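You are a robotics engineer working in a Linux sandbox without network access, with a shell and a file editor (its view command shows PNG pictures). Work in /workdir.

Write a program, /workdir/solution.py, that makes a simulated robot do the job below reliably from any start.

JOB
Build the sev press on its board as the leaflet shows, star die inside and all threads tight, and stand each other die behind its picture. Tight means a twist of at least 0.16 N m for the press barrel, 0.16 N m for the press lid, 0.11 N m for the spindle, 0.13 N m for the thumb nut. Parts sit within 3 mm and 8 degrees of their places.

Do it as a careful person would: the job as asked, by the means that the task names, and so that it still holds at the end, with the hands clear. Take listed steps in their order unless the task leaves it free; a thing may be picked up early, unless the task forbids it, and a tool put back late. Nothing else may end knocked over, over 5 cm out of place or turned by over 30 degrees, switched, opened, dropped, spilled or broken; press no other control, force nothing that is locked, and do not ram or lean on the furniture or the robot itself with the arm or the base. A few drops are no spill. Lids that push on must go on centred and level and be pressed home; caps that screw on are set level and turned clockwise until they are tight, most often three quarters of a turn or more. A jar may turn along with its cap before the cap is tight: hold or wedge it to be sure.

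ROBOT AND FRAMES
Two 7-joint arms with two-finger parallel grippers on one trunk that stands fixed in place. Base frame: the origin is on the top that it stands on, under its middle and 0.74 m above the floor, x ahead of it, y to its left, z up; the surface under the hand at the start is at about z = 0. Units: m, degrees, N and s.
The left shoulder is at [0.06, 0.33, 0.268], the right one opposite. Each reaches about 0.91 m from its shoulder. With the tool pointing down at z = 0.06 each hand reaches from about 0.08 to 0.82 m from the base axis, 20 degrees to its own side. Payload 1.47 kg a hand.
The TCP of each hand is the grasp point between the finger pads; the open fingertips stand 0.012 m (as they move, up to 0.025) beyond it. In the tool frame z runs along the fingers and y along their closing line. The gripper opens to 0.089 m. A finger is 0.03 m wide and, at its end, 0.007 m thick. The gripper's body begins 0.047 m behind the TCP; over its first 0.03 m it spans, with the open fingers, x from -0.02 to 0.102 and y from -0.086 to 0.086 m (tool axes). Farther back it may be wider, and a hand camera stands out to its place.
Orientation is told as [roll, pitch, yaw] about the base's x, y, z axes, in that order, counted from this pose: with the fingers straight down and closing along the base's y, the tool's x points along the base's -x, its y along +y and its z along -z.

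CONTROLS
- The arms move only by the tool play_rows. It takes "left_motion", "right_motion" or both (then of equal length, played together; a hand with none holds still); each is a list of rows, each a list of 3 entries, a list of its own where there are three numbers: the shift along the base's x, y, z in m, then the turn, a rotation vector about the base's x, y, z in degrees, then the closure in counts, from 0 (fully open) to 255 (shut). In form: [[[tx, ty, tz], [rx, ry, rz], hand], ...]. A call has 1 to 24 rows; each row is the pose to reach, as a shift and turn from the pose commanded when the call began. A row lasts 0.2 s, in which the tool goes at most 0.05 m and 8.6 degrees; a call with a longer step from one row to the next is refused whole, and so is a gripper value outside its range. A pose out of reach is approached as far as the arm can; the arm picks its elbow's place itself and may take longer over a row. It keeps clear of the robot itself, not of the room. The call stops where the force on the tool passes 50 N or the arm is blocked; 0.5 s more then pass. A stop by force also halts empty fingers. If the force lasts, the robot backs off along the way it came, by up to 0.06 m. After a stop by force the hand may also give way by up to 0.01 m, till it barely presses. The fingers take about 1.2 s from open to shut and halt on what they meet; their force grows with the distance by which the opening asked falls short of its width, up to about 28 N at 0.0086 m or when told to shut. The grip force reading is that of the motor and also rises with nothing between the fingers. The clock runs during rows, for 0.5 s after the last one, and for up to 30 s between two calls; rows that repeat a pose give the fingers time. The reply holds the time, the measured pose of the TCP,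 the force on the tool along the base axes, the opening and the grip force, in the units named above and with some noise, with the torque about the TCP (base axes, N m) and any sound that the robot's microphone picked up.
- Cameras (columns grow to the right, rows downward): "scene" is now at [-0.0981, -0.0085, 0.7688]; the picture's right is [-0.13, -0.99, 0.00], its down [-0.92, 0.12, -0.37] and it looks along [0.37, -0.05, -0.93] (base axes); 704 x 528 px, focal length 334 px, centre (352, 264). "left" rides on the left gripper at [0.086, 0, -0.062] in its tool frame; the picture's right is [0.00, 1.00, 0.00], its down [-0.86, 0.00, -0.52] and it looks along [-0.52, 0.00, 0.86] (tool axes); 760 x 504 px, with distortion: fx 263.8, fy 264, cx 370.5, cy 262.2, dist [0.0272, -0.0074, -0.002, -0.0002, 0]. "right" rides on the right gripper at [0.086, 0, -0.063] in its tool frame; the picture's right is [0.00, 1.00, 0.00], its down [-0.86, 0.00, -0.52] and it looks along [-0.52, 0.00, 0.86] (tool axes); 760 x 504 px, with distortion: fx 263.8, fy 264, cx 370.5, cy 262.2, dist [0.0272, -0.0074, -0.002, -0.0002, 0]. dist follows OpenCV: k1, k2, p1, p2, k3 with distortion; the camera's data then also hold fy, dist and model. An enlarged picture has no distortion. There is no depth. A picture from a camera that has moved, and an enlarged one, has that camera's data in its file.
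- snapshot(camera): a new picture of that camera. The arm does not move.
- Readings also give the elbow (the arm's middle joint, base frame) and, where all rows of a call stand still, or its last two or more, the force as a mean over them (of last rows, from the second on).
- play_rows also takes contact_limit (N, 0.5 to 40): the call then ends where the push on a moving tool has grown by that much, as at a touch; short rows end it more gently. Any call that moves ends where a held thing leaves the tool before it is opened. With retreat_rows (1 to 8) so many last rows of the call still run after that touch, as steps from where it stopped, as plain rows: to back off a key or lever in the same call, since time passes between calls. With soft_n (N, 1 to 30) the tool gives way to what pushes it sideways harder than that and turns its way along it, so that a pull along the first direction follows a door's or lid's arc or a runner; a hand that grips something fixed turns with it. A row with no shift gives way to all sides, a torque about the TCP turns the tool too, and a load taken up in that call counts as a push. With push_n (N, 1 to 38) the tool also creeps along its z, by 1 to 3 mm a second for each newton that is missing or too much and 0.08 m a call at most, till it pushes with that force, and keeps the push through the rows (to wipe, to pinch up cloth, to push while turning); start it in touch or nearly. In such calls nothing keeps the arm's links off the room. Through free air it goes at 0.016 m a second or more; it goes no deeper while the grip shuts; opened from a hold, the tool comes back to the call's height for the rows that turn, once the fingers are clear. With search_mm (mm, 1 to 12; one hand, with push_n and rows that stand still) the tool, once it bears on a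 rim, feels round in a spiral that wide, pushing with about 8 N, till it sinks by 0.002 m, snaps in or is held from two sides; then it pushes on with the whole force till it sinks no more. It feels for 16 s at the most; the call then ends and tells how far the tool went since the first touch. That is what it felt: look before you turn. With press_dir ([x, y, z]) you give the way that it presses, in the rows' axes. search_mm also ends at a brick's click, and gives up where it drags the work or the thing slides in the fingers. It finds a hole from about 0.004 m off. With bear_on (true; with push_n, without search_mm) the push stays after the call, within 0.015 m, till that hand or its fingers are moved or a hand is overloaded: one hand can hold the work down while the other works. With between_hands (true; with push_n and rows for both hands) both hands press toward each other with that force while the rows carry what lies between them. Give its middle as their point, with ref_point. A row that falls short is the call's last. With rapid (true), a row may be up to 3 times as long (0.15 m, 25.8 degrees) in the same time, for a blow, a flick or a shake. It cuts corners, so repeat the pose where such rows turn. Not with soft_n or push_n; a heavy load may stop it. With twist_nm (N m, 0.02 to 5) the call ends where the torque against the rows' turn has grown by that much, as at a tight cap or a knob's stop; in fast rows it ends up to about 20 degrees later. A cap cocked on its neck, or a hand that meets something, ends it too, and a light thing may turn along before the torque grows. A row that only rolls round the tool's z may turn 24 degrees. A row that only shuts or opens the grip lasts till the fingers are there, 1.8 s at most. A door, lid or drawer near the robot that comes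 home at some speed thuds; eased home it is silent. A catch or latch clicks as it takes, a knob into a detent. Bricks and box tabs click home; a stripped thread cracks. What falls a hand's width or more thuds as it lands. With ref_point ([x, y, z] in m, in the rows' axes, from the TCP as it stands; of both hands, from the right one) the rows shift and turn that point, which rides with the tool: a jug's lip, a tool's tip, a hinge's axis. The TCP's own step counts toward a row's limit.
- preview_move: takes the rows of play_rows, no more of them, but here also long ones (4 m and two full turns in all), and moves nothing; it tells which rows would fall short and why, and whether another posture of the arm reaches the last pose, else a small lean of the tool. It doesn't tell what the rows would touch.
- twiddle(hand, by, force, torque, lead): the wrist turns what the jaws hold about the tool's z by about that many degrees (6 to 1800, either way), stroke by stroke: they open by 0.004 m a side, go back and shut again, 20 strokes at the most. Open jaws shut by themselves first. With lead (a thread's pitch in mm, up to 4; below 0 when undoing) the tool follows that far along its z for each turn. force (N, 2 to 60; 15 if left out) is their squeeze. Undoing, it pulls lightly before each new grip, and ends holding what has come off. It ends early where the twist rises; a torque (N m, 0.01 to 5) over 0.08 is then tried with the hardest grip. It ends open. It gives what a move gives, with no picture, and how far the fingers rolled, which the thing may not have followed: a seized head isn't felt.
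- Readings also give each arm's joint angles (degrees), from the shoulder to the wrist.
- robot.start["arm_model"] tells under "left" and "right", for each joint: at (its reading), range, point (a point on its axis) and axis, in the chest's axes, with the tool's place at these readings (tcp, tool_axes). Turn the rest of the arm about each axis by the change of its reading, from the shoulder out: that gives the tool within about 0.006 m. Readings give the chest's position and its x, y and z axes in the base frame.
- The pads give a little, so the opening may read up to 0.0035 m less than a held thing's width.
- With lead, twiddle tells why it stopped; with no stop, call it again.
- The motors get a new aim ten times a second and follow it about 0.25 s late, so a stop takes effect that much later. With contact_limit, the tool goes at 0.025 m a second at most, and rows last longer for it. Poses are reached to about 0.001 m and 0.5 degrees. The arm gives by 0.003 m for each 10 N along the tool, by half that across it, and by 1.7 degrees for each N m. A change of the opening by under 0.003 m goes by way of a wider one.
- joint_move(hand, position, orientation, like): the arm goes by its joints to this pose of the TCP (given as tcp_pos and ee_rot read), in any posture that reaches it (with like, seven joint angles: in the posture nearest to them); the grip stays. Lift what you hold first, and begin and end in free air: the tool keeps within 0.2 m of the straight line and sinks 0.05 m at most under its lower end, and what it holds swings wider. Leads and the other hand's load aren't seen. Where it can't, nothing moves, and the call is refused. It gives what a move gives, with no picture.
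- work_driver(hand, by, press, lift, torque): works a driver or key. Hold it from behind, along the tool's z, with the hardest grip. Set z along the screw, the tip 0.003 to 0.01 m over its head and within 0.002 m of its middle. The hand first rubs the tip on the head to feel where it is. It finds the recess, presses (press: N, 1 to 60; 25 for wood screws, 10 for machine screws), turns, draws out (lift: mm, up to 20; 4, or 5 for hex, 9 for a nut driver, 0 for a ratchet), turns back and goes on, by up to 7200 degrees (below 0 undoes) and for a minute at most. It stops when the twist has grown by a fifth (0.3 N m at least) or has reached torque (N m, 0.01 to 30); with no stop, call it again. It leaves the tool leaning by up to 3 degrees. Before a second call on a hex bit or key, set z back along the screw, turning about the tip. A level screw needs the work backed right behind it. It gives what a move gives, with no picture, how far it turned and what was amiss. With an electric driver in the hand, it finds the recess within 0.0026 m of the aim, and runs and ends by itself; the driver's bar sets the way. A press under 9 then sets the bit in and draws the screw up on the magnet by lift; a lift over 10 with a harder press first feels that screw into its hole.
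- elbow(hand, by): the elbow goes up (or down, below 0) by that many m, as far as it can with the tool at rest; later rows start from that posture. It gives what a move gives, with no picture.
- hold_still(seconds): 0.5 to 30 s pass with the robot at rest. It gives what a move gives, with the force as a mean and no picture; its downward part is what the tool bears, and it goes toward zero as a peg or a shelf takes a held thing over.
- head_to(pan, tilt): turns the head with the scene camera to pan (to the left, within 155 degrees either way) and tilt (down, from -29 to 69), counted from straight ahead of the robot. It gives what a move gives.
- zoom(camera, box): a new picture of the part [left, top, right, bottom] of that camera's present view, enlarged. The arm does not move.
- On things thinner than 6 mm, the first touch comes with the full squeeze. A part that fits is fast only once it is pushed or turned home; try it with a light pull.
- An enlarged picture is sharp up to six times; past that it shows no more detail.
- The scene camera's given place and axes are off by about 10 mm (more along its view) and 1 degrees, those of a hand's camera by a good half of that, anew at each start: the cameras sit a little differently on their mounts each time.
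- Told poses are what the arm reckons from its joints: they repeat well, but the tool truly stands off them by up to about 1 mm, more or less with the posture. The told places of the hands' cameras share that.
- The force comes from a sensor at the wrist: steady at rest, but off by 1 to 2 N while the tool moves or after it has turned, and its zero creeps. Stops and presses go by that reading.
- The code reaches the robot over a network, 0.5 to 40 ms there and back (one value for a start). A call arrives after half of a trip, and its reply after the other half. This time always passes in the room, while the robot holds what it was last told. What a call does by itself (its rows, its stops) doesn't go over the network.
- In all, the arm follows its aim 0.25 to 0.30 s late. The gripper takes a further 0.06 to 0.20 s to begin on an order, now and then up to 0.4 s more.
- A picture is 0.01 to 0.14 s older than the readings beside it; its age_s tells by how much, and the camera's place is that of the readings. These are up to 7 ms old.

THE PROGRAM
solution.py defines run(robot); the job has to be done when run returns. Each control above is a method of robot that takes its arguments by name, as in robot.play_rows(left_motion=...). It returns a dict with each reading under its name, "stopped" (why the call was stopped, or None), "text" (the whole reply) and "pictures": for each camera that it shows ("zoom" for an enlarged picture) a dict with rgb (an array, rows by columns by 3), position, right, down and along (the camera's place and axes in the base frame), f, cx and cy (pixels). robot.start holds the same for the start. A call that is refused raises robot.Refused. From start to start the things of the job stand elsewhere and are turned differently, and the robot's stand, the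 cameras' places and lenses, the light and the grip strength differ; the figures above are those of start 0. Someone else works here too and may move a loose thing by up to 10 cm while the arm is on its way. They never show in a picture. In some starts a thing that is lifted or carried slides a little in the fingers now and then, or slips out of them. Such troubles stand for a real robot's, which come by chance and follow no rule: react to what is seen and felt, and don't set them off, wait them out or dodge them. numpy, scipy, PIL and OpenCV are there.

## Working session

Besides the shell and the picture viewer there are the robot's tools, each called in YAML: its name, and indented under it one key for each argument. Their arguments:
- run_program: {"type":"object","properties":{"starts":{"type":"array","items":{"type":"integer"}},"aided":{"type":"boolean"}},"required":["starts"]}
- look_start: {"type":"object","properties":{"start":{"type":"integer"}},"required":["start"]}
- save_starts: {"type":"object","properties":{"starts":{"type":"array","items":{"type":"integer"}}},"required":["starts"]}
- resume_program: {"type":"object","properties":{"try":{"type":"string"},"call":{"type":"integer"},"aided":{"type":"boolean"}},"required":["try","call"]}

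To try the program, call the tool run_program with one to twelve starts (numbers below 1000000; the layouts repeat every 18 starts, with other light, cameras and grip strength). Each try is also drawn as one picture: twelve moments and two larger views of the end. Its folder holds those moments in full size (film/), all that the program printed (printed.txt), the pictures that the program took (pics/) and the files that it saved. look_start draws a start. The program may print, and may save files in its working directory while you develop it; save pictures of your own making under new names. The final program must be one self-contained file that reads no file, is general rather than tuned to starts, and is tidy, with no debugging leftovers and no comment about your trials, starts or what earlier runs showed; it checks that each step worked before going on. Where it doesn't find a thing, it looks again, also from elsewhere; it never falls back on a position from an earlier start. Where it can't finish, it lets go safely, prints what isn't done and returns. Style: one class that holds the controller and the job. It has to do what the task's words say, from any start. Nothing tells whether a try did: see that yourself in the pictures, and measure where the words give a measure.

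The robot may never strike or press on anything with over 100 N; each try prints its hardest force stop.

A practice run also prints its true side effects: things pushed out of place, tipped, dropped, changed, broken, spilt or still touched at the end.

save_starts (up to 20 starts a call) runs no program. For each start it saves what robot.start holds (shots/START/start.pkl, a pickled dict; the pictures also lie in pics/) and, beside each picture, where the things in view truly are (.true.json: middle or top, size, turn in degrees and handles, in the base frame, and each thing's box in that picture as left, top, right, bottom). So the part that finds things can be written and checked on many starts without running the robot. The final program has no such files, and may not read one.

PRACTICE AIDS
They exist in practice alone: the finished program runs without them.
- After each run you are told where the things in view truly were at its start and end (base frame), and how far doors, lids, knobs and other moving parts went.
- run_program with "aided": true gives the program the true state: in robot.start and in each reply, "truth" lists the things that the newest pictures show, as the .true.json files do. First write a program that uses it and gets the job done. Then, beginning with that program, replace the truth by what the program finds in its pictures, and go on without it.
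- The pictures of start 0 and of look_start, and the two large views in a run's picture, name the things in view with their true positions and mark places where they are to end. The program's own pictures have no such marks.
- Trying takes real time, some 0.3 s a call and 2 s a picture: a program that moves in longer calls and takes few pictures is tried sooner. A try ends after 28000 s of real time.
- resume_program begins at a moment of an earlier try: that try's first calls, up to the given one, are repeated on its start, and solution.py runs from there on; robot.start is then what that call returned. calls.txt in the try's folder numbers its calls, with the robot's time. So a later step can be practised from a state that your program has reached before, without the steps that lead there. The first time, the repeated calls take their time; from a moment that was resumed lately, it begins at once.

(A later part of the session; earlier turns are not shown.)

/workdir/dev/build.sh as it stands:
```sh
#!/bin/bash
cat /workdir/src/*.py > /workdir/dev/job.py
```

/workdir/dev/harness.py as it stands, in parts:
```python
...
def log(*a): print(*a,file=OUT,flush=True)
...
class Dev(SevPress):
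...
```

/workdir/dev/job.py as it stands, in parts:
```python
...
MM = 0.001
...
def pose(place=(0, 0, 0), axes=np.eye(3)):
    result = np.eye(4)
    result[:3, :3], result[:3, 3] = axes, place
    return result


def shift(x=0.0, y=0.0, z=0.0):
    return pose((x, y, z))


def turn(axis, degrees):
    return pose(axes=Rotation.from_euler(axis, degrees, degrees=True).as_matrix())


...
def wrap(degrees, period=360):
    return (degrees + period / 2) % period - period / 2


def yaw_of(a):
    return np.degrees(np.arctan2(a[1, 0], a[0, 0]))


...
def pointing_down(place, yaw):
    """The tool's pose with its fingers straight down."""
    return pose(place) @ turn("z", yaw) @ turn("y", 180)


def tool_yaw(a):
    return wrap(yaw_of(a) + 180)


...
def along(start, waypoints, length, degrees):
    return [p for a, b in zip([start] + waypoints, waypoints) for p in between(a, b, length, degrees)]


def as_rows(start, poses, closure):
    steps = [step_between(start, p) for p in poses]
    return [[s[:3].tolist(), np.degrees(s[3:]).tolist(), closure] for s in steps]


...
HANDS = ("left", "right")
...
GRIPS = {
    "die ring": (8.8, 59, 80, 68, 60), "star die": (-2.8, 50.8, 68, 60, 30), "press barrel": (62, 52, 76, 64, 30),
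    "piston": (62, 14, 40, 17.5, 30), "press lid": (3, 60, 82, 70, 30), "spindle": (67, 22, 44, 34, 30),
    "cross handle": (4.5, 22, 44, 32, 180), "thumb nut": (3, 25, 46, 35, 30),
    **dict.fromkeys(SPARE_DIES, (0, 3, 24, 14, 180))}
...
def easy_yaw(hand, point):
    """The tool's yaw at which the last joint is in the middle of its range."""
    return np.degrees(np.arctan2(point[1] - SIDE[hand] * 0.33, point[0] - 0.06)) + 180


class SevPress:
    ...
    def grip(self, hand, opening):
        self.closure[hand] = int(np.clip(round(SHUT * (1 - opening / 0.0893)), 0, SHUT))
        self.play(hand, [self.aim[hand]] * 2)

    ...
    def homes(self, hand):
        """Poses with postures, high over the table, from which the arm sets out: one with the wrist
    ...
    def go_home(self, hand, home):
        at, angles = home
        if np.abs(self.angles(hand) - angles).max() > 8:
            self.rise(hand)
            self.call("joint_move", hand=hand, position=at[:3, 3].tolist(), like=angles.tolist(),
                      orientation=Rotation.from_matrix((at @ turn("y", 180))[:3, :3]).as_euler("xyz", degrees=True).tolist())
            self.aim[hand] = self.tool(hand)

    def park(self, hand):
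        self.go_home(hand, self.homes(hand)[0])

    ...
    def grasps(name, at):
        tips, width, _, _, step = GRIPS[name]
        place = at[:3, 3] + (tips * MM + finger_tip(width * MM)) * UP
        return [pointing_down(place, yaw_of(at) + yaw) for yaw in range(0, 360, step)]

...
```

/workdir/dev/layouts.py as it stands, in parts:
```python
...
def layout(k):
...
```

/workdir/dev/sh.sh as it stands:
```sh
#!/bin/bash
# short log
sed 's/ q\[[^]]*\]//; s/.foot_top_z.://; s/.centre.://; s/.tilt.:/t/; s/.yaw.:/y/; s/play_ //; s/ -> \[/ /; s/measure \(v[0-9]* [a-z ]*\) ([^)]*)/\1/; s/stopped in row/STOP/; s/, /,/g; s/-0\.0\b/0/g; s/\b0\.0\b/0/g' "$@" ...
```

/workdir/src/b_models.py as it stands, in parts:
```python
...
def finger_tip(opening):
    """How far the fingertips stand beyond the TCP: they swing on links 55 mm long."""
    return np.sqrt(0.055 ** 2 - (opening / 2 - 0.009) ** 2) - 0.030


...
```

View /workdir/start0/pics/000_scene.png

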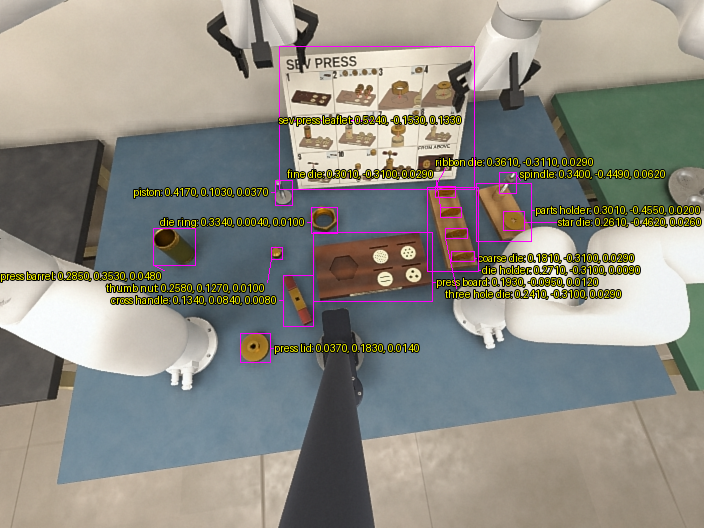

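```bash
cd /workdir; ls dev pics runs shots/0 shots/0/pics; cat dev/layouts.py; cat dev/ov.py; cat shots/0/pics/000_scene.true.json | head -c 3500
```

```text
dev:
__pycache__
base.py
build.sh
cal.pkl
harness.py
job.py
layouts.py
m1.py
m2.py
m3.py
m4.py
m5.py
mont.py
ov.py
sh.sh
t1.py
t2.py
t3.py
t4.py
vis.py

pics:
lay0.png
lay1.png
lay2.png
leaf.png
m.png
o.png
parts.png

runs:
002_start0
003_start0
004_start0
005_start15
006_start6
007_start0
007_start3
008_start0
008_start3
009_start3
010_start3
011_start3
012_start3
013_start15
013_start3
014_start15
015_start15

shots/0:
pics
start.pkl

shots/0/pics:
000_left.json
000_left.png
000_left.true.json
000_right.json
000_right.png
000_right.true.json
000_scene.json
000_scene.png
000_scene.true.json
import sys,json,glob;sys.path.insert(0,'/workdir/dev')
from harness import *
NM={'press board':'board','sev press leaflet':'leaflet'}
def layout(k):
    T={}
    for f in glob.glob(f'/workdir/shots/{k}/pics/*.true.json'):
        j=json.load(open(f));j=j if isinstance(j,list) else j.get('things',j.get('truth'))
        for t in j: T[NM.get(t['name'],t['name'])]=t
    th={n:shift(*t['centre'][:2])@turn('z',t['yaw']) for n,t in T.items() if n in FIXTURES+LOOSE}
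    if 'die holder' in th:
        for n,y in zip(('coarse die','three hole die','fine die','ribbon die'),(-90,-30,30,90)): th[n]=th['die holder']@shift(0,y*MM,0.0294)@STANDING
    if 'parts holder' in th:
        th['star die']=th['parts holder']@shift(0,-.04,.0255);th['spindle']=th['parts holder']@shift(0,.04,.012)
    return th
if __name__=='__main__':
    for k in range(18):
        th=layout(k);out=[]
        for n,at in th.items():
            if n in FIXTURES: continue
            r=[np.hypot(at[0,3]-.06,at[1,3]-y) for y in(.33,-.33)]
            if min(r)<0.215 or at[0,3]<0.16: out.append('%s(%d,%d r%d/%d)'%(n.split()[-1] if 'die' not in n[-3:] else n.split()[0],*(at[:2,3]*1000),*(np.array(r)*1000)))
        p=carry(th['board'],np.array([-.065,0,0]))
        print(k,'pocket(%d,%d)'%tuple(p[:2]*1000),*out,'MISSING' if len(th)<16 else '',[n for n in FIXTURES+LOOSE if n not in th] or '')
    st=pickle.load(open('/workdir/shots/0/start.pkl','rb'));print(st['arm_model']['left']['range'])
import sys,re;sys.path.insert(0,'/workdir/dev')
from harness import *
def occ(v,name):
    sol=list(BODY)+v['hands']
    for n,at in v['things'].items():
        if n!=name: sol+=placed(at,MODELS[n]['solids'])
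    for h,(n,w) in v['held'].items():
        if n!=name and 'tool' in v: sol+=placed(v['tool']@w,MODELS[n]['solids'])
    return sol
def draw(v,items,gamma=0.8):
    im=(255*(v['rgb']/255.)**gamma).astype(np.uint8).copy()
    for name,at in items:
        e=moved(at,visible_edges(v,MODELS[name],at,occ(v,name)))
        if not len(e): continue
        gap,_=match_edges(v,e,1.6*tolerance(v,at[:3,3]));ok=np.abs(np.nan_to_num(gap,nan=99))<tolerance(v,at[:3,3])
        for p,o in zip(project(v,e[:,:3]),ok): cv2.circle(im,(int(p[0]*16),int(p[1]*16)),28,(0,255,0) if o else (255,0,255),-1,cv2.LINE_AA,4)
    cv2.putText(im,str(v['id']),(5,25),0,0.9,(255,255,0),2)
    return im
def sheet(ims,out='pics/o.png',cols=3,w=506):
    ims=[cv2.resize(i,(w,w*2//3),interpolation=cv2.INTER_AREA) for i in ims]
    ims+=[np.zeros_like(ims[0])]*(-len(ims)%cols)
    cv2.imwrite('/workdir/'+out,np.vstack([np.hstack(ims[i:i+cols]) for i in range(0,len(ims),cols)])[...,::-1])
def parse(t):
    x,y,z,yaw,tx,ty=map(float,re.findall(r'-?[\d.]+',t))
    return shift(x*MM,y*MM,z*MM)@turn('y',tx)@turn('x',-ty)@turn('z',yaw)
def results(run):
    R={}
    for l in open(rundir(run)+'/out.txt'):
        m=re.search(r'= measure v(\d+) ([a-z ]+) \(.*-> \[(\(.*?\))',l)
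        if m: R.setdefault(int(m[1]),{})[m[2]]=parse(m[3])
    return R
if __name__=='__main__':
    run=eval(sys.argv[1]);R=results(run)
    ids=list(map(int,sys.argv[2:]))
    sheet([draw(loadview(run,i),R.get(i,{}).items()) for i in ids],cols=2 if len(ids)<=4 else 3,w=700 if len(ids)<=4 else 506)
{"time_s": 0.0, "things": [{"name": "press board", "centre": [0.193, -0.095, 0.012], "size": [0.26, 0.13, 0.024], "yaw": -89.0, "tilt": 0, "foot_top_z": [0.0, 0.024], "box": [313, 232, 432, 301]}, {"name": "die ring", "centre": [0.334, 0.004, 0.01], "size": [0.068, 0.059, 0.02], "yaw": -114.0, "tilt": 0, "foot_top_z": [0.0, 0.02], "box": [311, 207, 337, 233]}, {"name": "fine die", "centre": [0.301, -0.31, 0.029], "size": [0.051, 0.003, 0.05], "yaw": -90.0, "tilt": 0, "foot_top_z": [0.004, 0.054], "box": [440, 207, 461, 217]}, {"name": "coarse die", "centre": [0.181, -0.31, 0.029], "size": [0.051, 0.003, 0.05], "yaw": -90.0, "tilt": 0, "foot_top_z": [0.004, 0.055], "box": [451, 251, 474, 261]}, {"name": "ribbon die", "centre": [0.361, -0.311, 0.029], "size": [0.051, 0.003, 0.051], "yaw": -90.0, "tilt": 0, "foot_top_z": [0.004, 0.055], "box": [435, 186, 455, 197]}, {"name": "three hole die", "centre": [0.241, -0.31, 0.029], "size": [0.051, 0.003, 0.051], "yaw": -90.0, "tilt": 0, "foot_top_z": [0.004, 0.055], "box": [445, 228, 467, 238]}, {"name": "star die", "centre": [0.261, -0.462, 0.026], "size": [0.051, 0.051, 0.003], "yaw": -81.0, "tilt": 0, "foot_top_z": [0.024, 0.027], "box": [503, 211, 524, 230]}, {"name": "piston", "centre": [0.417, 0.103, 0.037], "size": [0.044, 0.044, 0.073], "yaw": 88.0, "tilt": 0, "foot_top_z": [0.0, 0.073], "box": [275, 180, 292, 205]}, {"name": "cross handle", "centre": [0.134, 0.084, 0.008], "size": [0.124, 0.022, 0.016], "yaw": 19.0, "tilt": 0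, "foot_top_z": [0.0, 0.016], "box": [283, 275, 313, 326]}, {"name": "press barrel", "centre": [0.285, 0.353, 0.048], "size": [0.052, 0.052, 0.095], "yaw": 51.0, "tilt": 0, "foot_top_z": [0.0, 0.095], "box": [153, 228, 195, 265]}, {"name": "press lid", "centre": [0.037, 0.183, 0.014], "size": [0.06, 0.06, 0.028], "yaw": 149.0, "tilt": 0, "foot_top_z": [0.0, 0.028], "box": [240, 333, 270, 362]}, {"name": "spindle", "centre": [0.34, -0.449, 0.062], "size": [0.022, 0.022, 0.1], "yaw": -81.0, "tilt": 0, "foot_top_z": [0.012, 0.112], "box": [499, 172, 516, 193]}, {"name": "thumb nut", "centre": [0.258, 0.127, 0.01], "size": [0.025, 0.025, 0.02], "yaw": -106.0, "tilt": 0, "foot_top_z": [0.0, 0.02], "box": [271, 247, 282, 259]}, {"name": "sev press leaflet", "centre": [0.524, -0.153, 0.133], "size": [0.42, 0.193, 0.265], "yaw": -93.0, "tilt": 0, "foot_top_z": [0.0, 0.265], "box": [279, 46, 474, 189]}, {"name": "die holder", "centre": [0.271, -0.31, 0.009], "size": [0.07, 0.22, 0.018], "yaw": -90.0, "tilt": 0, "foot_top_z": [0.0, 0.018], "box": [427, 187, 478, 271]}, {"name": "parts holder", "centre": [0.301, -0.455, 0.02], "size": [0.08, 0.15, 0.04], "yaw": -81.0, "tilt": 0, "foot_top_z": [0.0, 0.04], "box": [476, 183, 531, 241]}]}
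```

View /workdir/pics/leaf.png

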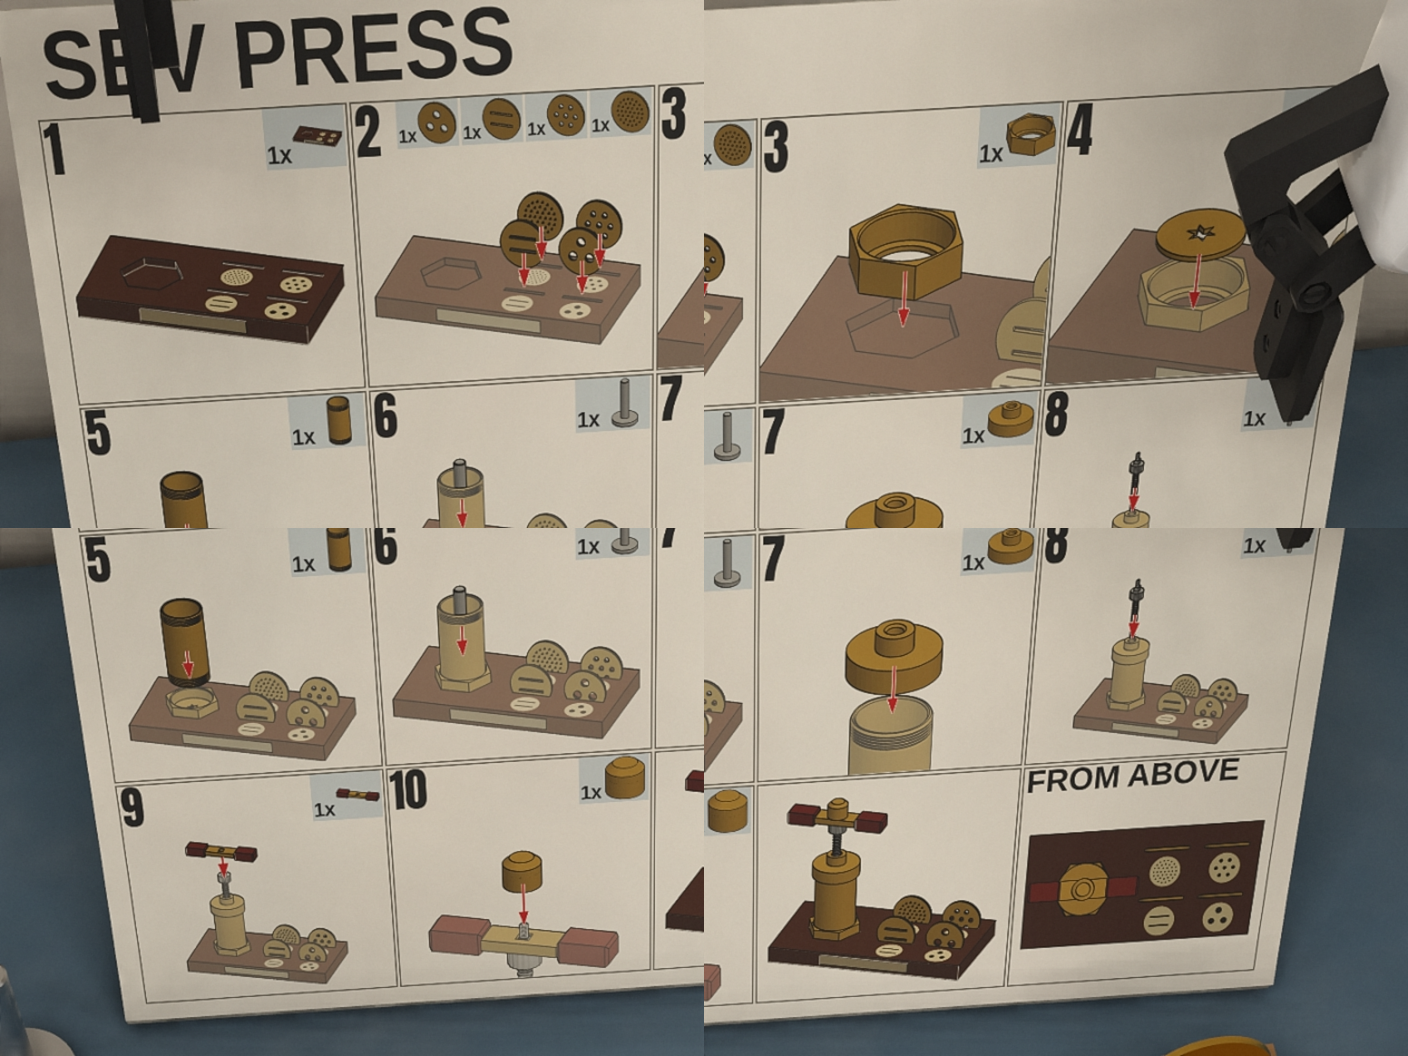

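```bash
cd /workdir; python3 dev/layouts.py; W=200 dev/sh.sh runs/015_start15/out.txt | tail -60
```

```text
0 pocket(191,-30) handle(134,84 r256/420) lid(37,183 r148/513) coarse(181,-310 r651/122) three(241,-310 r665/182)  
1 pocket(302,125) barrel(143,224 r134/560)  
2 pocket(335,72) piston(147,216 r143/552) nut(257,253 r211/615) coarse(230,-263 r617/183) star(260,-363 r721/202)  
3 pocket(354,-62) barrel(133,91 r249/427) lid(225,246 r185/599) coarse(182,-333 r675/122) three(242,-328 r683/182) star(178,-473 r812/186)  
4 pocket(313,129) barrel(268,340 r208/701) nut(204,335 r144/680)  
5 pocket(371,-132) ring(137,146 r199/482) barrel(97,16 r316/347)  
6 pocket(221,34) barrel(167,222 r152/562) lid(189,448 r174/788) nut(189,289 r135/632) coarse(198,-222 r569/175) star(198,-328 r672/138)  
7 pocket(330,37) coarse(216,-254 r605/173) star(238,-379 r731/185)  
8 pocket(353,-90) ring(120,198 r144/531)  
9 pocket(338,135) piston(206,202 r194/551) handle(270,328 r210/690) star(237,-319 r672/177)  
10 pocket(263,-24) piston(122,-79 r413/258) lid(228,212 r205/567) coarse(180,-287 r628/127) three(240,-290 r646/184) star(247,-427 r780/211)  
11 pocket(314,141) star(227,-274 r627/176)  
12 pocket(337,37) lid(159,197 r165/536)  
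13 pocket(304,-27) ring(152,213 r148/550) coarse(204,-291 r637/149) three(264,-294 r656/207)  
14 pocket(258,-72) piston(176,165 r201/508) coarse(157,-200 r539/162) three(217,-203 r556/201)  
15 pocket(329,168) barrel(266,323 r206/684) nut(181,173 r198/517)  
16 pocket(313,-54) barrel(155,192 r167/530) lid(158,73 r275/414)  
17 pocket(238,82) ring(2,126 r212/459) lid(174,251 r138/592) nut(234,347 r174/699) coarse(186,-197 r542/183)  
[[-175.0, 175.0], [-116.0, 118.0], [-175.0, 175.0], [-3.0, 181.0], [-175.0, 175.0], [-95.0, 178.0], [-175.0, 175.0]]
  = v410 thumb nut (182.2 173.4 30.7 y-0.3 t-0.3,-0.3) 0.9239]
 < check_hold [0.9239 0.9239 [ 0.   0.  -0.  -0.1  0.1  0. ]]
< take left
    TRUTH thumb nut (182.1 173.1 30.7 y-0.3 t-0.2,-0.3) { [0.181,0.173,0.04],y 11.0,t 0, [0.03,0.05]}
> bring left spindle (0 0 90.0 y0.0 t0.0,0) 0.01 60
  #412 t802.4 l19  p[330.9,170.0,248.6] r[0,-0.3,-165.4] F[-0.72,0.26,-0.25] Tz0.0 w24.8/23.9
  = v413 thumb nut (330.8 170.3 220.9 y-45.4 t-0.1,0) 0.8913]
 < check_hold [0.9022 0.8913 [ 0.1  0.  -0.1 -0.1  0.1  0. ]]
 = v414 board (327.8 105.3 0.3 y-93.0 t0.1,-0.2) 0.8032]
 = v415 spindle (330.4 170.1 95.8 y-15.2 t0.1,-0.1) 0.7381]
  #416 t804.6 l6  p[330.8,169.7,236.4] r[0,-0.3,-165.4] F[-0.58,0.24,0.09] Tz0.0 w24.8/24.6
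  = v417 thumb nut (330.5 169.8 208.1 y-45.4 t-0.1,0.1) 0.8913]
 < check_hold [0.913 0.8913 [ 0.   0.  -0.1 -0.1  0.   0. ]]
 = v418 spindle (329.6 170.1 95.8 y-15.2 t0.1,-0.1) 0.7857]
  #419 t806.4 l5  p[329.5,169.4,226.3] r[-0.3,-0.9,-165.0] F[-0.37,0.37,-0.29] Tz0.0 w24.8/23.9
< bring (329.8 169.9 185.8 y-45.2 t0.1,-0.1)
> lower left (329.8 169.9 185.8 y-45.2 t0.1,-0.1)
  #420 t808.2 l10 {'contact_limit': 4} p[331.4,169.5,220.9] r[-0.1,-0.4,-164.9] F[0.3,1.0,0.6] Tz0.0 w24.8/23.8 STOP 6 (left hand): the force on the tool changed by as much as was asked; the commanded
  = v421 thumb nut (331.2 169.7 192.7 y-45.0 t-0.5,-0.3) 0.9222]
 < check_hold [0.913 0.9222 [ 0.1 -0.  -0.1  0.   0.6 -0. ]]
< lower 0.006965
left 0.006964952639039651
    TRUTH thumb nut (331.1 169.7 192.8 y-44.9 t0.1,0) { [0.33,0.169,0.202],y -33.0,t 0, [0.192,0.212]}
    TRUTH spindle (329.6 170.1 95.8 y-15.2 t0.1,-0.1) { [0.33,0.169,0.146],y -15.0,t 0, [0.096,0.196]}
CHECKPOINT 421 nut touch real 203
  #422 t827.7 twidd l {'by': 360,'lead': 1,'torque': 0.08,'force': 20} p[330.7,169.4,219.7] r[0.5,0.4,14.7] F[3.92,-2.04,-1.21] Tz0.01 w38.0/0.2 fingers rolled: 360.0 strokes: 3
    TRUTH thumb nut (331.2 170.7 191.7 y134.7 t0.8,-0.3) { [0.33,0.17,0.201],y -34.0,t 0, [0.191,0.211]}
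CHECKPOINT 423  real 226
  #424 t857.2 twidd l {'by': 360,'lead': 1,'torque': 0.08,'force': 20} p[330.8,170.1,218.6] r[0.5,0.8,14.3] F[3.74,-2.15,-1.33] Tz0.0 w38.0/0.1 fingers rolled: 360.0 strokes: 4
    TRUTH thumb nut (331.1 171.2 190.5 y134.3 t1.2,-0.2) { [0.33,0.17,0.2],y -34.0,t 0, [0.19,0.21]}
CHECKPOINT 425  real 254
  #426 t886.8 twidd l {'by': 360,'lead': 1,'torque': 0.08,'force': 20} p[331.1,169.7,217.3] r[0.6,0.5,14.1] F[3.61,-1.92,-1.44] Tz0.01 w38.0/0 fingers rolled: 360.0 strokes: 4
    TRUTH thumb nut (331.6 170.9 189.2 y134.1 t1.0,-0.4) { [0.33,0.17,0.199],y -34.0,t 0, [0.189,0.209]}
CHECKPOINT 427  real 284
  #428 t915.7 twidd l {'by': 360,'lead': 1,'torque': 0.08,'force': 20} p[331.3,169.7,216.1] r[0.4,0.5,14.3] F[3.66,-1.7,-1.62] Tz0.0 w38.0/0 fingers rolled: 360.0 strokes: 4
    TRUTH thumb nut (331.8 170.8 188.0 y134.3 t0.9,-0.2) { [0.33,0.17,0.198],y -34.0,t 0, [0.188,0.208]}
CHECKPOINT 429  real 314
  #430 t945.2 twidd l {'by': 360,'lead': 1,'torque': 0.08,'force': 20} p[331.1,169.7,214.8] r[0.5,0.3,14.3] F[3.65,-1.61,-1.41] Tz0.0 w38.0/0.1 fingers rolled: 360.0 strokes: 4
    TRUTH thumb nut (331.7 170.9 186.7 y134.3 t0.7,-0.4) { [0.33,0.17,0.197],y -35.0,t 0, [0.187,0.207]}
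CHECKPOINT 431  real 349
  #432 t983.7 twidd l {'by': 360,'lead': 1,'torque': 0.08,'force': 20} p[330.5,170.5,215.4] r[0.7,-0.2,73.4] F[1.42,-0.75,-0.4] Tz-0.01 w38.3/0 fingers rolled: 316.0 strokes: 5 stopped: the twist at t
    TRUTH thumb nut (330.4 171.8 187.4 y-166.6 t0.7,-0.1) { [0.33,0.17,0.196],y -36.0,t 0, [0.186,0.206]}
CHECKPOINT 433  real 393
  #434 t996.6 twidd l {'by': 120,'lead': 1,'torque': 0.17,'force': 28} p[330.8,170.4,215.3] r[0.4,-0.2,62.3] F[2.13,-0.7,-0.75] Tz-0.02 w36.3/0.1 fingers rolled: 2.0 strokes: 2 stopped: the twist at t
    TRUTH thumb nut (331.0 171.6 187.3 y-177.7 t0.4,-0.1) { [0.33,0.17,0.196],y -44.0,t 0, [0.186,0.206]}
    TRUTH spindle (329.6 170.1 95.8 y-15.2 t0.1,-0.1) { [0.33,0.17,0.146],y -12.0,t 0, [0.096,0.196]}
  #436 t998.2 l2  p[330.7,170.4,215.3] r[0.4,-0.2,62.3] F[2.01,-0.78,-0.69] Tz-0.02 w24.8/24.0
  #437 t999.4 l3  p[330.8,170.4,215.3] r[0.4,-0.2,59.4] F[1.92,-1.14,-0.56] Tz0.08 w24.8/24.1
  #438 t1000.5 l3  p[330.9,170.4,215.2] r[0.3,-0.2,56.3] F[2.46,-1.16,-0.93] Tz0.15 w24.8/23.8
  #439 t1001.7 l3  p[331.0,170.4,215.2] r[0.3,-0.2,53.4] F[2.19,-1.21,-1.03] Tz0.14 w24.4/23.5
  #440 t1002.8 l3  p[331.2,170.5,215.2] r[0.2,-0.2,50.4] F[2.24,-0.74,-1.01] Tz0.16 w24.8/24.3
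  #441 t1004.0 l3  p[331.3,170.4,215.1] r[0.6,0.1,47.6] F[2.38,-1.42,-1.34] Tz0.12 w24.8/23.8
> let_go left (329.8 169.9 185.8 y-45.2 t0.1,-0.1)
  #442 t1005.4 l2  p[331.3,170.4,215.2] r[0.5,0.1,47.1] F[2.31,-1.25,-1.27] Tz0.0 w35.3/0
  #443 t1007.3 l7  p[330.4,170.1,265.1] r[0.6,0.1,47.1] F[2.14,-1.31,-1.02] Tz-0.01 w35.3/0
= v444 thumb nut (330.7 170.2 186.7 y-45.4 t0.0,0) 0.9684]
    TRUTH thumb nut (330.7 170.2 186.7 y-45.4 t0.0,0) { [0.33,0.17,0.196],y -48.0,t 0, [0.186,0.206]}
    TRUTH spindle (329.6 170.1 95.8 y-15.2 t0.1,-0.1) { [0.33,0.17,0.146],y -15.0,t 0, [0.096,0.196]}
    TRUTH cross handle (331.4 169.3 174.8 y-14.7 t0.1,-0.1) { [0.33,0.17,0.182],y 174.0,t 0, [0.174,0.19]}
real 420
```

```bash
cd /workdir; dev/build.sh; cat > solution.py <<'EOF'
import sys; sys.path.insert(0,'/workdir/dev')
from harness import *
from layouts import layout
@guarded
def run(robot):
    s=Dev(robot)
    k=int(os.getcwd().split('start')[-1])%18
    th=layout(k)
    for h in HANDS: s.park(h)
    def pv(h,tool,op,tag):
        c=int(255*(1-op/89.3))
        way=[pose(np.r_[tool[:2,3],0.3],tool[:3,:3]),shift(z=0.1)@tool,shift(z=0.05)@tool,shift(z=0.02)@tool,tool]
        poses=along(s.aim[h],way,0.3,90)
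        t=robot.preview_move(**{h+'_motion':as_rows(s.aim[h],poses,c)})['text']
        log(tag,h,len(poses),t.replace('\n',' | '))
    for name in ('coarse die',) if k in(0,3) else ():
        at=th[name]
        for h in HANDS:
            for yaw in (0,180):
                for lean in (0,-30,30):
                    tool=pose(at[:3,3])@turn('z',yaw_of(at)+yaw)@turn('y',lean)@turn('y',180)@shift(z=-finger_tip(0.003))
                    pv(h,tool,20,f'{name} yaw{tool_yaw(tool):.0f} lean{lean}')
    for name in {0:['press lid'],6:['thumb nut','star die'],1:['press barrel']}.get(k,[]):
        at=th[name]
        for h in HANDS:
            for tool in s.grasps(name,at)[::2]:
                pv(h,tool,GRIPS[name][2],f'{name} off{wrap(tool_yaw(tool)-easy_yaw(h,tool[:3,3])):.0f}')
EOF
```

```text
(no output)
```

run_program:
  starts: [0,6]
  aided: true

```text
start 0: the program ran to its end; ended at 9 s after 29 calls; force stops 0; side effects: none; picture: runs/016_start0/film.png
truly, at the start (base frame, m): press board middle [0.193, -0.095, 0.012], turned -89.0 degrees; die ring middle [0.334, 0.004, 0.01], turned -114.0 degrees; fine die middle [0.301, -0.31, 0.029], turned -90.0 degrees; coarse die middle [0.181, -0.31, 0.029], turned -90.0 degrees; ribbon die middle [0.361, -0.311, 0.029], turned -90.0 degrees; three hole die middle [0.241, -0.31, 0.029], turned -90.0 degrees; star die middle [0.261, -0.462, 0.026], turned -81.0 degrees; piston middle [0.417, 0.103, 0.037], turned 88.0 degrees; cross handle middle [0.134, 0.084, 0.008], turned 19.0 degrees; press barrel middle [0.285, 0.353, 0.048], turned 51.0 degrees; press lid middle [0.037, 0.183, 0.014], turned 149.0 degrees; spindle middle [0.34, -0.449, 0.062], turned -81.0 degrees; thumb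 nut middle [0.258, 0.127, 0.01], turned -106.0 degrees; sev press leaflet middle [0.524, -0.153, 0.133], turned -93.0 degrees; die holder middle [0.271, -0.31, 0.009], turned -90.0 degrees; parts holder middle [0.301, -0.455, 0.02], turned -81.0 degrees
truly, at the end (base frame, m): press board middle [0.193, -0.095, 0.012], turned -89.0 degrees; die ring middle [0.334, 0.004, 0.01], turned -114.0 degrees; fine die middle [0.301, -0.31, 0.029], turned -90.0 degrees; coarse die middle [0.181, -0.31, 0.029], turned -90.0 degrees; ribbon die middle [0.361, -0.311, 0.029], turned -90.0 degrees; three hole die middle [0.241, -0.31, 0.029], turned -90.0 degrees; star die middle [0.261, -0.462, 0.026], turned -81.0 degrees; piston middle [0.417, 0.103, 0.037], turned 88.0 degrees; cross handle middle [0.134, 0.084, 0.008], turned 19.0 degrees; press barrel middle [0.285, 0.353, 0.048], turned 51.0 degrees; press lid middle [0.037, 0.183, 0.014], turned 149.0 degrees; spindle middle [0.34, -0.449, 0.062], turned -81.0 degrees; thumb nut middle [0.258, 0.127, 0.01], turned -106.0 degrees; parts holder middle [0.301, -0.455, 0.02], turned -81.0 degrees; die holder middle [0.271, -0.31, 0.009], turned -90.0 degrees; sev press leaflet middle [0.524, -0.153, 0.133], turned -93.0 degrees

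start 6: the program ran to its end; ended at 10 s after 30 calls; force stops 0; side effects: none; picture: runs/016_start6/film.png
truly, at the start (base frame, m): press board middle [0.218, -0.03, 0.012], turned -93.0 degrees; die ring middle [0.378, 0.315, 0.01], turned 5.0 degrees; fine die middle [0.318, -0.218, 0.029], turned -88.0 degrees; coarse die middle [0.198, -0.222, 0.029], turned -88.0 degrees; ribbon die middle [0.378, -0.216, 0.029], turned -88.0 degrees; three hole die middle [0.258, -0.22, 0.029], turned -88.0 degrees; star die middle [0.199, -0.329, 0.026], turned -97.0 degrees; piston middle [0.354, -0.042, 0.037], turned 77.0 degrees; cross handle middle [0.366, 0.192, 0.008], turned -134.0 degrees; press barrel middle [0.167, 0.222, 0.048], turned 13.0 degrees; press lid middle [0.189, 0.448, 0.014], turned -103.0 degrees; spindle middle [0.278, -0.338, 0.062], turned -97.0 degrees; thumb nut middle [0.189, 0.289, 0.01], turned -9.0 degrees; sev press leaflet middle [0.541, -0.137, 0.133], turned -97.0 degrees; die holder middle [0.288, -0.219, 0.009], turned -88.0 degrees; parts holder middle [0.238, -0.333, 0.02], turned -97.0 degrees
truly, at the end (base frame, m): press board middle [0.218, -0.03, 0.012], turned -93.0 degrees; die ring middle [0.378, 0.315, 0.01], turned 5.0 degrees; fine die middle [0.318, -0.218, 0.029], turned -88.0 degrees; coarse die middle [0.198, -0.222, 0.029], turned -88.0 degrees; ribbon die middle [0.378, -0.216, 0.029], turned -88.0 degrees; three hole die middle [0.258, -0.22, 0.029], turned -88.0 degrees; star die middle [0.199, -0.329, 0.026], turned -97.0 degrees; piston middle [0.354, -0.042, 0.037], turned 77.0 degrees; cross handle middle [0.366, 0.192, 0.008], turned -134.0 degrees; press barrel middle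 [0.167, 0.222, 0.048], turned 13.0 degrees; press lid middle [0.189, 0.448, 0.014], turned -103.0 degrees; spindle middle [0.278, -0.338, 0.062], turned -97.0 degrees; thumb nut middle [0.189, 0.289, 0.01], turned -9.0 degrees; parts holder middle [0.238, -0.333, 0.02], turned -97.0 degrees; die holder middle [0.288, -0.219, 0.009], turned -88.0 degrees
```

```bash
cd /workdir; cut -c1-330 runs/016_start0/out.txt; cut -c1-330 runs/016_start6/out.txt
```

```text
  #2 t3.7 joint l  p[339.7, 460.5, 350.1] r[0.1, 0.0, -155.0] F[-0.3, 0.4, 0.4] Tz-0.04 w88.8/0.1 q[-24, -33, -1, 127, 0, 86, 0]
  #4 t5.1 play_ r4  p[426.8, -344.8, 350.1] r[0.0, 0.0, 0.1] F[0.1, -0.5, -0.2] Tz0.0 w88.8/0.1 q[70, -41, -49, 116, -30, 93, -153]
  #5 t8.8 joint r  p[339.6, -459.8, 349.4] r[0.0, -0.1, 154.8] F[-0.3, -1.1, -0.5] Tz0.0 w88.8/0.1 q[-24, -33, -1, 127, 0, 86, 1]
coarse die yaw-90 lean0 left 7 left hand would fall short: row 3, 4, 5, 6, 7 (row 3: the arm would meet the other arm; short by 0.069 m and 6.0 degrees; no clear posture reaches the last pose from here)
coarse die yaw-90 lean-30 left 7 left hand would fall short: row 3, 4, 5, 6, 7 (row 3: the arm would meet the robot's body; short by 0.065 m and 6.0 degrees; no clear posture reaches the last pose from here)
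coarse die yaw-90 lean30 left 7 left hand would fall short: row 3, 4, 5, 6, 7 (row 3: the arm is stretched; short by 0.13 m and 12.0 degrees; no clear posture reaches the last pose from here)
coarse die yaw90 lean0 left 7 left hand would fall short: row 3, 4, 5, 6, 7 (row 3: the arm would meet the other arm; short by 0.066 m and 9.0 degrees; no clear posture reaches the last pose from here)
coarse die yaw90 lean-30 left 7 left hand would fall short: row 3, 4, 5, 6, 7 (row 3: the arm is stretched; short by 0.141 m and 21.0 degrees; no clear posture reaches the last pose from here)
coarse die yaw90 lean30 left 7 left hand would fall short: row 3, 4, 5, 6, 7 (row 3: the arm would meet the other arm; short by 0.065 m and 10.0 degrees; no clear posture reaches the last pose from here)
coarse die yaw-90 lean0 right 6 right hand would fall short: row 3, 4, 5, 6 (row 3: the arm would meet the robot's body; short by 0.145 m and 0.0 degrees; no clear posture reaches the last pose from here)
coarse die yaw-90 lean-30 right 6 right hand would fall short: row 3, 4, 5, 6 (row 3: the arm would meet the robot's body; short by 0.104 m and 0.0 degrees; no clear posture reaches the last pose from here)
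coarse die yaw-90 lean30 right 6 right hand would fall short: row 3, 4, 5, 6 (row 3: the arm would meet the robot's body; short by 0.137 m and 0.0 degrees; no clear posture reaches the last pose from here)
coarse die yaw90 lean0 right 5 right hand would fall short: row 2, 3, 4, 5 (row 2: the arm would meet the robot's body; short by 0.129 m and 0.0 degrees; no clear posture reaches the last pose from here)
coarse die yaw90 lean-30 right 5 right hand would fall short: row 2, 3, 4, 5 (row 2: the arm would meet the robot's body; short by 0.135 m and 0.0 degrees; no clear posture reaches the last pose from here)
coarse die yaw90 lean30 right 5 right hand would fall short: row 2, 3, 4, 5 (row 2: the arm would meet the robot's body; short by 0.112 m and 0.0 degrees; no clear posture reaches the last pose from here)
press lid off68 left 6 left hand would fall short: row 2, 3, 4, 5, 6 (row 2: the arm would meet the robot's body; short by 0.07 m and 10.0 degrees; another posture of the arm reaches the last pose)
press lid off128 left 6 left hand would fall short: row 2, 3, 4, 5, 6 (row 2: the arm would meet the robot's body; short by 0.151 m and 1.0 degrees; another posture of the arm reaches the last pose)
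press lid off-172 left 6 left hand would fall short: row 2, 3, 4, 5, 6 (row 2: the arm would meet the robot's body; short by 0.164 m and 25.0 degrees; no clear posture reaches the last pose from here; it does with the tool turned by [22.0, 21.0, 0.0] degrees about the base axes)
press lid off-112 left 6 left hand would fall short: row 2, 3, 4, 5, 6 (row 2: the arm would meet the robot's body; short by 0.042 m and 13.0 degrees; another posture of the arm reaches the last pose)
press lid off-52 left 6 left hand would fall short: row 2, 3, 4, 5, 6 (row 2: the arm would meet the robot's body; short by 0.129 m and 55.0 degrees; another posture of the arm reaches the last pose)
press lid off8 left 6 left hand would fall short: row 4, 5, 6 (row 4: joint 2, 4 at its end (1 is at the shoulder); short by 0.011 m and 0.0 degrees; another posture of the arm reaches the last pose)
press lid off-124 right 7 right hand would fall short: row 3, 4, 5, 6, 7 (row 3: the arm would meet the other arm; short by 0.058 m and 0.0 degrees; no clear posture reaches the last pose from here; it does with the tool turned by [13.0, -8.0, 0.0] degrees about the base axes)
press lid off-64 right 7 right hand would fall short: row 3, 4, 5, 6, 7 (row 3: the arm would meet the other arm; short by 0.086 m and 7.0 degrees; no clear posture reaches the last pose from here; it does with the tool turned by [13.0, 7.0, 0.0] degrees about the base axes)
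press lid off-4 right 7 right hand would fall short: row 3, 4, 5, 6, 7 (row 3: the arm would meet the other arm; short by 0.083 m and 14.0 degrees; no clear posture reaches the last pose from here; it does with the tool turned by [15.0, 0.0, 0.0] degrees about the base axes)
press lid off56 right 7 right hand would fall short: row 3, 4, 5, 6, 7 (row 3: the arm would meet the other arm; short by 0.09 m and 23.0 degrees; no clear posture reaches the last pose from here; it does with the tool turned by [8.0, 13.0, 0.0] degrees about the base axes)
press lid off116 right 7 right hand would fall short: row 3, 4, 5, 6, 7 (row 3: the arm would meet the robot's body; short by 0.105 m and 19.0 degrees; no clear posture reaches the last pose from here; it does with the tool turned by [13.0, 7.0, 0.0] degrees about the base axes)
press lid off176 right 7 right hand would fall short: row 3, 4, 5, 6, 7 (row 3: the arm would meet the other arm; short by 0.059 m and 5.0 degrees; no clear posture reaches the last pose from here; it does with the tool turned by [11.0, 10.0, 0.0] degrees about the base axes)
real 15
  #2 t1.0 play_ l2  p[375.0, 113.2, 350.0] r[0.0, 0.0, 0.0] F[0.4, 0.1, 0.4] Tz-0.01 w88.8/0.0 q[61, -20, -21, 116, -7, 83, -139]
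  #3 t4.5 joint l  p[339.8, 460.3, 350.4] r[0.2, 0.1, -155.0] F[0.7, -1.2, 3.1] Tz-0.02 w88.8/0.0 q[-24, -33, -1, 127, 0, 86, 0]
  #5 t5.7 play_ r3  p[453.0, -291.2, 349.8] r[0.1, -0.1, -0.1] F[0.2, 0.0, 0.1] Tz0.0 w88.8/0.0 q[71, -29, -50, 113, -22, 87, -154]
  #6 t9.5 joint r  p[340.0, -459.9, 349.5] r[0.0, 0.0, 155.1] F[6.2, 2.1, 4.2] Tz-0.02 w88.8/0.0 q[-24, -33, 0, 127, 0, 86, 0]
thumb nut off-171 left 6 left hand would fall short: row 3, 4, 5, 6 (row 3: the arm would meet the robot's body; short by 0.129 m and 0.0 degrees; no clear posture reaches the last pose from here; it does with the tool turned by [5.0, 30.0, 0.0] degrees about the base axes)
thumb nut off-111 left 6 left hand would fall short: row 3, 4, 5, 6 (row 3: the arm would meet the robot's body; short by 0.108 m and 0.0 degrees; no clear posture reaches the last pose from here)
thumb nut off-51 left 6 left hand would fall short: row 4, 5, 6 (row 4: joint 2, 4 at its end (1 is at the shoulder); short by 0.026 m and 0.0 degrees; another posture of the arm reaches the last pose)
thumb nut off9 left 5 left hand would fall short: row 3, 4, 5 (row 3: joint 2, 4 at its end (1 is at the shoulder); short by 0.026 m and 0.0 degrees; another posture of the arm reaches the last pose)
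thumb nut off69 left 5 left hand would fall short: row 2, 3, 4, 5 (row 2: the arm would meet the robot's body; short by 0.1 m and 0.0 degrees; no clear posture reaches the last pose from here)
thumb nut off129 left 5 left hand would fall short: row 3, 4, 5 (row 3: joint 4, 7 at its end (1 is at the shoulder); short by 0.03 m and 0.0 degrees; another posture of the arm reaches the last pose)
thumb nut off93 right 7 right hand would fall short: row 3, 4, 5, 6, 7 (row 3: the arm would meet the robot's body; short by 0.2 m and 43.0 degrees; no clear posture reaches the last pose from here; it does with the tool turned by [5.0, 30.0, 0.0] degrees about the base axes)
thumb nut off153 right 7 right hand would fall short: row 3, 4, 5, 6, 7 (row 3: joint 7 at its end (1 is at the shoulder); short by 0.017 m and 2.0 degrees; no clear posture reaches the last pose from here)
thumb nut off-147 right 7 right hand would fall short: row 3, 4, 5, 6, 7 (row 3: the arm would meet the other arm; short by 0.029 m and 2.0 degrees; no clear posture reaches the last pose from here; it does with the tool turned by [-5.0, 14.0, 0.0] degrees about the base axes)
thumb nut off-87 right 7 right hand would fall short: row 4, 5, 6, 7 (row 4: the arm would meet the other arm; short by 0.09 m and 0.0 degrees; no clear posture reaches the last pose from here; it does with the tool turned by [2.0, 15.0, 0.0] degrees about the base axes)
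thumb nut off-27 right 7 right hand would fall short: row 4, 5, 6, 7 (row 4: the arm would meet the other arm; short by 0.165 m and 0.0 degrees; no clear posture reaches the last pose from here)
thumb nut off33 right 7 right hand would fall short: row 3, 4, 5, 6, 7 (row 3: the arm would meet the other arm; short by 0.035 m and 6.0 degrees; no clear posture reaches the last pose from here; it does with the tool turned by [-5.0, 14.0, 0.0] degrees about the base axes)
star die off161 left 7 left hand would fall short: row 3, 4, 5, 6, 7 (row 3: the arm is stretched; short by 0.013 m and 1.0 degrees; no clear posture reaches the last pose from here)
star die off-139 left 7 left hand would fall short: row 3, 4, 5, 6, 7 (row 3: joint 7 at its end (1 is at the shoulder); short by 0.078 m and 12.0 degrees; another posture of the arm reaches the last pose)
star die off-79 left 7 left hand would fall short: row 3, 4, 5, 6, 7 (row 3: the arm would meet the robot's body; short by 0.245 m and 54.0 degrees; no clear posture reaches the last pose from here; it does with the tool turned by [-12.0, 28.0, 0.0] degrees about the base axes)
star die off-19 left 7 left hand would fall short: row 3, 4, 5, 6, 7 (row 3: the arm is stretched; short by 0.012 m and 2.0 degrees; no clear posture reaches the last pose from here)
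star die off41 left 7 left hand would fall short: row 3, 5, 6, 7 (row 3: the arm is stretched; short by 0.013 m and 1.0 degrees; another posture of the arm reaches the last pose)
star die off101 left 7 left hand would fall short: row 3, 5, 6, 7 (row 3: the arm is stretched; short by 0.013 m and 0.0 degrees; no clear posture reaches the last pose from here; it does with the tool turned by [-14.0, 6.0, 0.0] degrees about the base axes)
star die off82 right 6 right hand would fall short: row 3, 4, 5, 6 (row 3: the arm would meet the robot's body; short by 0.096 m and 0.0 degrees; no clear posture reaches the last pose from here; it does with the tool turned by [4.0, 30.0, 0.0] degrees about the base axes)
star die off142 right 6 right hand would fall short: row 4, 5, 6 (row 4: joint 2, 4 at its end (1 is at the shoulder); short by 0.006 m and 0.0 degrees; another posture of the arm reaches the last pose)
star die off-158 right 6 right hand would fall short: row 3, 4, 5, 6 (row 3: the arm would meet the robot's body; short by 0.094 m and 0.0 degrees; no clear posture reaches the last pose from here; it does with the tool turned by [-12.0, 28.0, 0.0] degrees about the base axes)
star die off-98 right 5 right hand would fall short: row 2, 3, 4, 5 (row 2: the arm would meet the robot's body; short by 0.096 m and 0.0 degrees; no clear posture reaches the last pose from here; it does with the tool turned by [4.0, 30.0, 0.0] degrees about the base axes)
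star die off-38 right 5 right hand would fall short: row 3, 4, 5 (row 3: joint 2, 4 at its end (1 is at the shoulder); short by 0.006 m and 0.0 degrees; another posture of the arm reaches the last pose)
star die off22 right 5 right hand would fall short: row 3, 4, 5 (row 3: joint 2, 4 at its end (1 is at the shoulder); short by 0.006 m and 0.0 degrees; another posture of the arm reaches the last pose)
real 15
```

```bash
cd /workdir; cat > solution.py <<'EOF'
import sys; sys.path.insert(0,'/workdir/dev')
from harness import *
@guarded
def run(robot):
    s=Dev(robot)
    k=int(os.getcwd().split('start')[-1])%18
    for h in HANDS: s.park(h)
    h='right'
    def pv(h,way,op):
        c=int(255*(1-op/89.3))
        poses=along(s.aim[h],way,0.3,90)
        t=robot.preview_move(**{h+'_motion':as_rows(s.aim[h],poses,c)})['text']
        return 'Y' if 'every row' in t else 'o' if 'another posture' in t else 'j' if 'joint' in t else '.'
    RS=np.arange(110,215,10)
    log('r',RS)
    for home in ((1,) if k==0 else (2,)):
        s.go_home(h,s.homes(h)[home]); s.grip(h,0.02)
        for off in (0,45,-45,90,-90):
          for z in (0.05,0.15):
            row=''
            for r in RS:
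                p=np.array([0.06+r*MM,-0.33,z]); tool=pointing_down(p,180+off)
                row+=pv(h,[pose([0.3,-0.33,0.3],tool[:3,:3]),pose([0.3,-0.33,z+0.06],tool[:3,:3]),shift(z=0.06)@tool,tool],20)
            log('home',home,'off',off,'z',z,row)
        for off in (90,-90):
          for lean in (-75,-60,-45,45,60,75):
            row=''
            for r in RS[:6]:
                tool=pose([0.06+r*MM,-0.33,0.03])@turn('z',180+off)@turn('y',lean)@turn('y',180)@shift(z=-0.024)
                row+=pv(h,[pose([0.3,-0.33,0.3],tool[:3,:3]),pose(np.r_[0.3,tool[1,3],0.1],tool[:3,:3]),shift(z=0.06)@tool,tool],20)
            log('home',home,'off',off,'lean',lean,row)
EOF
```

```text
(no output)
```

run_program:
  starts: [0,3]
  aided: true

```text
start 0: the program ran to its end; ended at 17 s after 190 calls; force stops 0; side effects: none; picture: runs/017_start0/film.png
truly, at the start (base frame, m): press board middle [0.193, -0.095, 0.012], turned -89.0 degrees; die ring middle [0.334, 0.004, 0.01], turned -114.0 degrees; fine die middle [0.301, -0.31, 0.029], turned -90.0 degrees; coarse die middle [0.181, -0.31, 0.029], turned -90.0 degrees; ribbon die middle [0.361, -0.311, 0.029], turned -90.0 degrees; three hole die middle [0.241, -0.31, 0.029], turned -90.0 degrees; star die middle [0.261, -0.462, 0.026], turned -81.0 degrees; piston middle [0.417, 0.103, 0.037], turned 88.0 degrees; cross handle middle [0.134, 0.084, 0.008], turned 19.0 degrees; press barrel middle [0.285, 0.353, 0.048], turned 51.0 degrees; press lid middle [0.037, 0.183, 0.014], turned 149.0 degrees; spindle middle [0.34, -0.449, 0.062], turned -81.0 degrees; thumb nut middle [0.258, 0.127, 0.01], turned -106.0 degrees; sev press leaflet middle [0.524, -0.153, 0.133],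 turned -93.0 degrees; die holder middle [0.271, -0.31, 0.009], turned -90.0 degrees; parts holder middle [0.301, -0.455, 0.02], turned -81.0 degrees
truly, at the end (base frame, m): press board middle [0.193, -0.095, 0.012], turned -89.0 degrees; die ring middle [0.334, 0.004, 0.01], turned -114.0 degrees; fine die middle [0.301, -0.31, 0.029], turned -90.0 degrees; coarse die middle [0.181, -0.31, 0.029], turned -90.0 degrees; ribbon die middle [0.361, -0.311, 0.029], turned -90.0 degrees; three hole die middle [0.241, -0.31, 0.029], turned -90.0 degrees; star die middle [0.261, -0.462, 0.026], turned -81.0 degrees; piston middle [0.417, 0.103, 0.037], turned 88.0 degrees; cross handle middle [0.134, 0.084, 0.008], turned 19.0 degrees; press barrel middle [0.285, 0.353, 0.048], turned 51.0 degrees; press lid middle [0.037, 0.183, 0.014], turned 149.0 degrees; spindle middle [0.34, -0.449, 0.062], turned -81.0 degrees; thumb nut middle [0.258, 0.127, 0.01], turned -106.0 degrees; parts holder middle [0.301, -0.455, 0.02], turned -81.0 degrees; die holder middle [0.271, -0.31, 0.009], turned -90.0 degrees; sev press leaflet middle [0.524, -0.153, 0.133], turned -93.0 degrees

start 3: the program ran to its end; ended at 22 s after 191 calls; force stops 0; side effects: none; picture: runs/017_start3/film.png
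truly, at the start (base frame, m): press board middle [0.35, -0.127, 0.012], turned -94.0 degrees; die ring middle [0.484, 0.241, 0.01], turned 98.0 degrees; fine die middle [0.302, -0.323, 0.029], turned -85.0 degrees; coarse die middle [0.183, -0.333, 0.029], turned -85.0 degrees; ribbon die middle [0.362, -0.318, 0.029], turned -85.0 degrees; three hole die middle [0.242, -0.328, 0.029], turned -85.0 degrees; piston middle [0.232, -0.103, 0.037], turned 9.0 degrees; cross handle middle [0.356, 0.159, 0.008], turned -88.0 degrees; press barrel middle [0.133, 0.091, 0.048], turned 77.0 degrees; press lid middle [0.225, 0.246, 0.014], turned 118.0 degrees; thumb nut middle [0.253, 0.107, 0.01], turned -166.0 degrees; sev press leaflet middle [0.551, -0.12, 0.133], turned -94.0 degrees; parts holder middle [0.218, -0.468, 0.02], turned -82.0 degrees; die holder middle [0.272, -0.326, 0.009], turned -85.0 degrees
truly, at the end (base frame, m): press board middle [0.35, -0.127, 0.012], turned -94.0 degrees; die ring middle [0.484, 0.241, 0.01], turned 98.0 degrees; fine die middle [0.302, -0.323, 0.029], turned -85.0 degrees; coarse die middle [0.183, -0.333, 0.029], turned -85.0 degrees; ribbon die middle [0.362, -0.318, 0.029], turned -85.0 degrees; three hole die middle [0.242, -0.328, 0.029], turned -85.0 degrees; star die middle [0.179, -0.473, 0.026], turned -82.0 degrees; piston middle [0.232, -0.103, 0.037], turned 9.0 degrees; cross handle middle [0.356, 0.159, 0.008], turned -88.0 degrees; press barrel middle [0.133, 0.091, 0.048], turned 77.0 degrees; press lid middle [0.225, 0.246, 0.014], turned 118.0 degrees; spindle middle [0.258, -0.463, 0.062], turned -82.0 degrees; thumb nut middle [0.253, 0.107, 0.01], turned -166.0 degrees; die holder middle [0.272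, -0.326, 0.009], turned -85.0 degrees; sev press leaflet middle [0.551, -0.12, 0.133], turned -94.0 degrees; parts holder middle [0.218, -0.468, 0.02], turned -82.0 degrees
```

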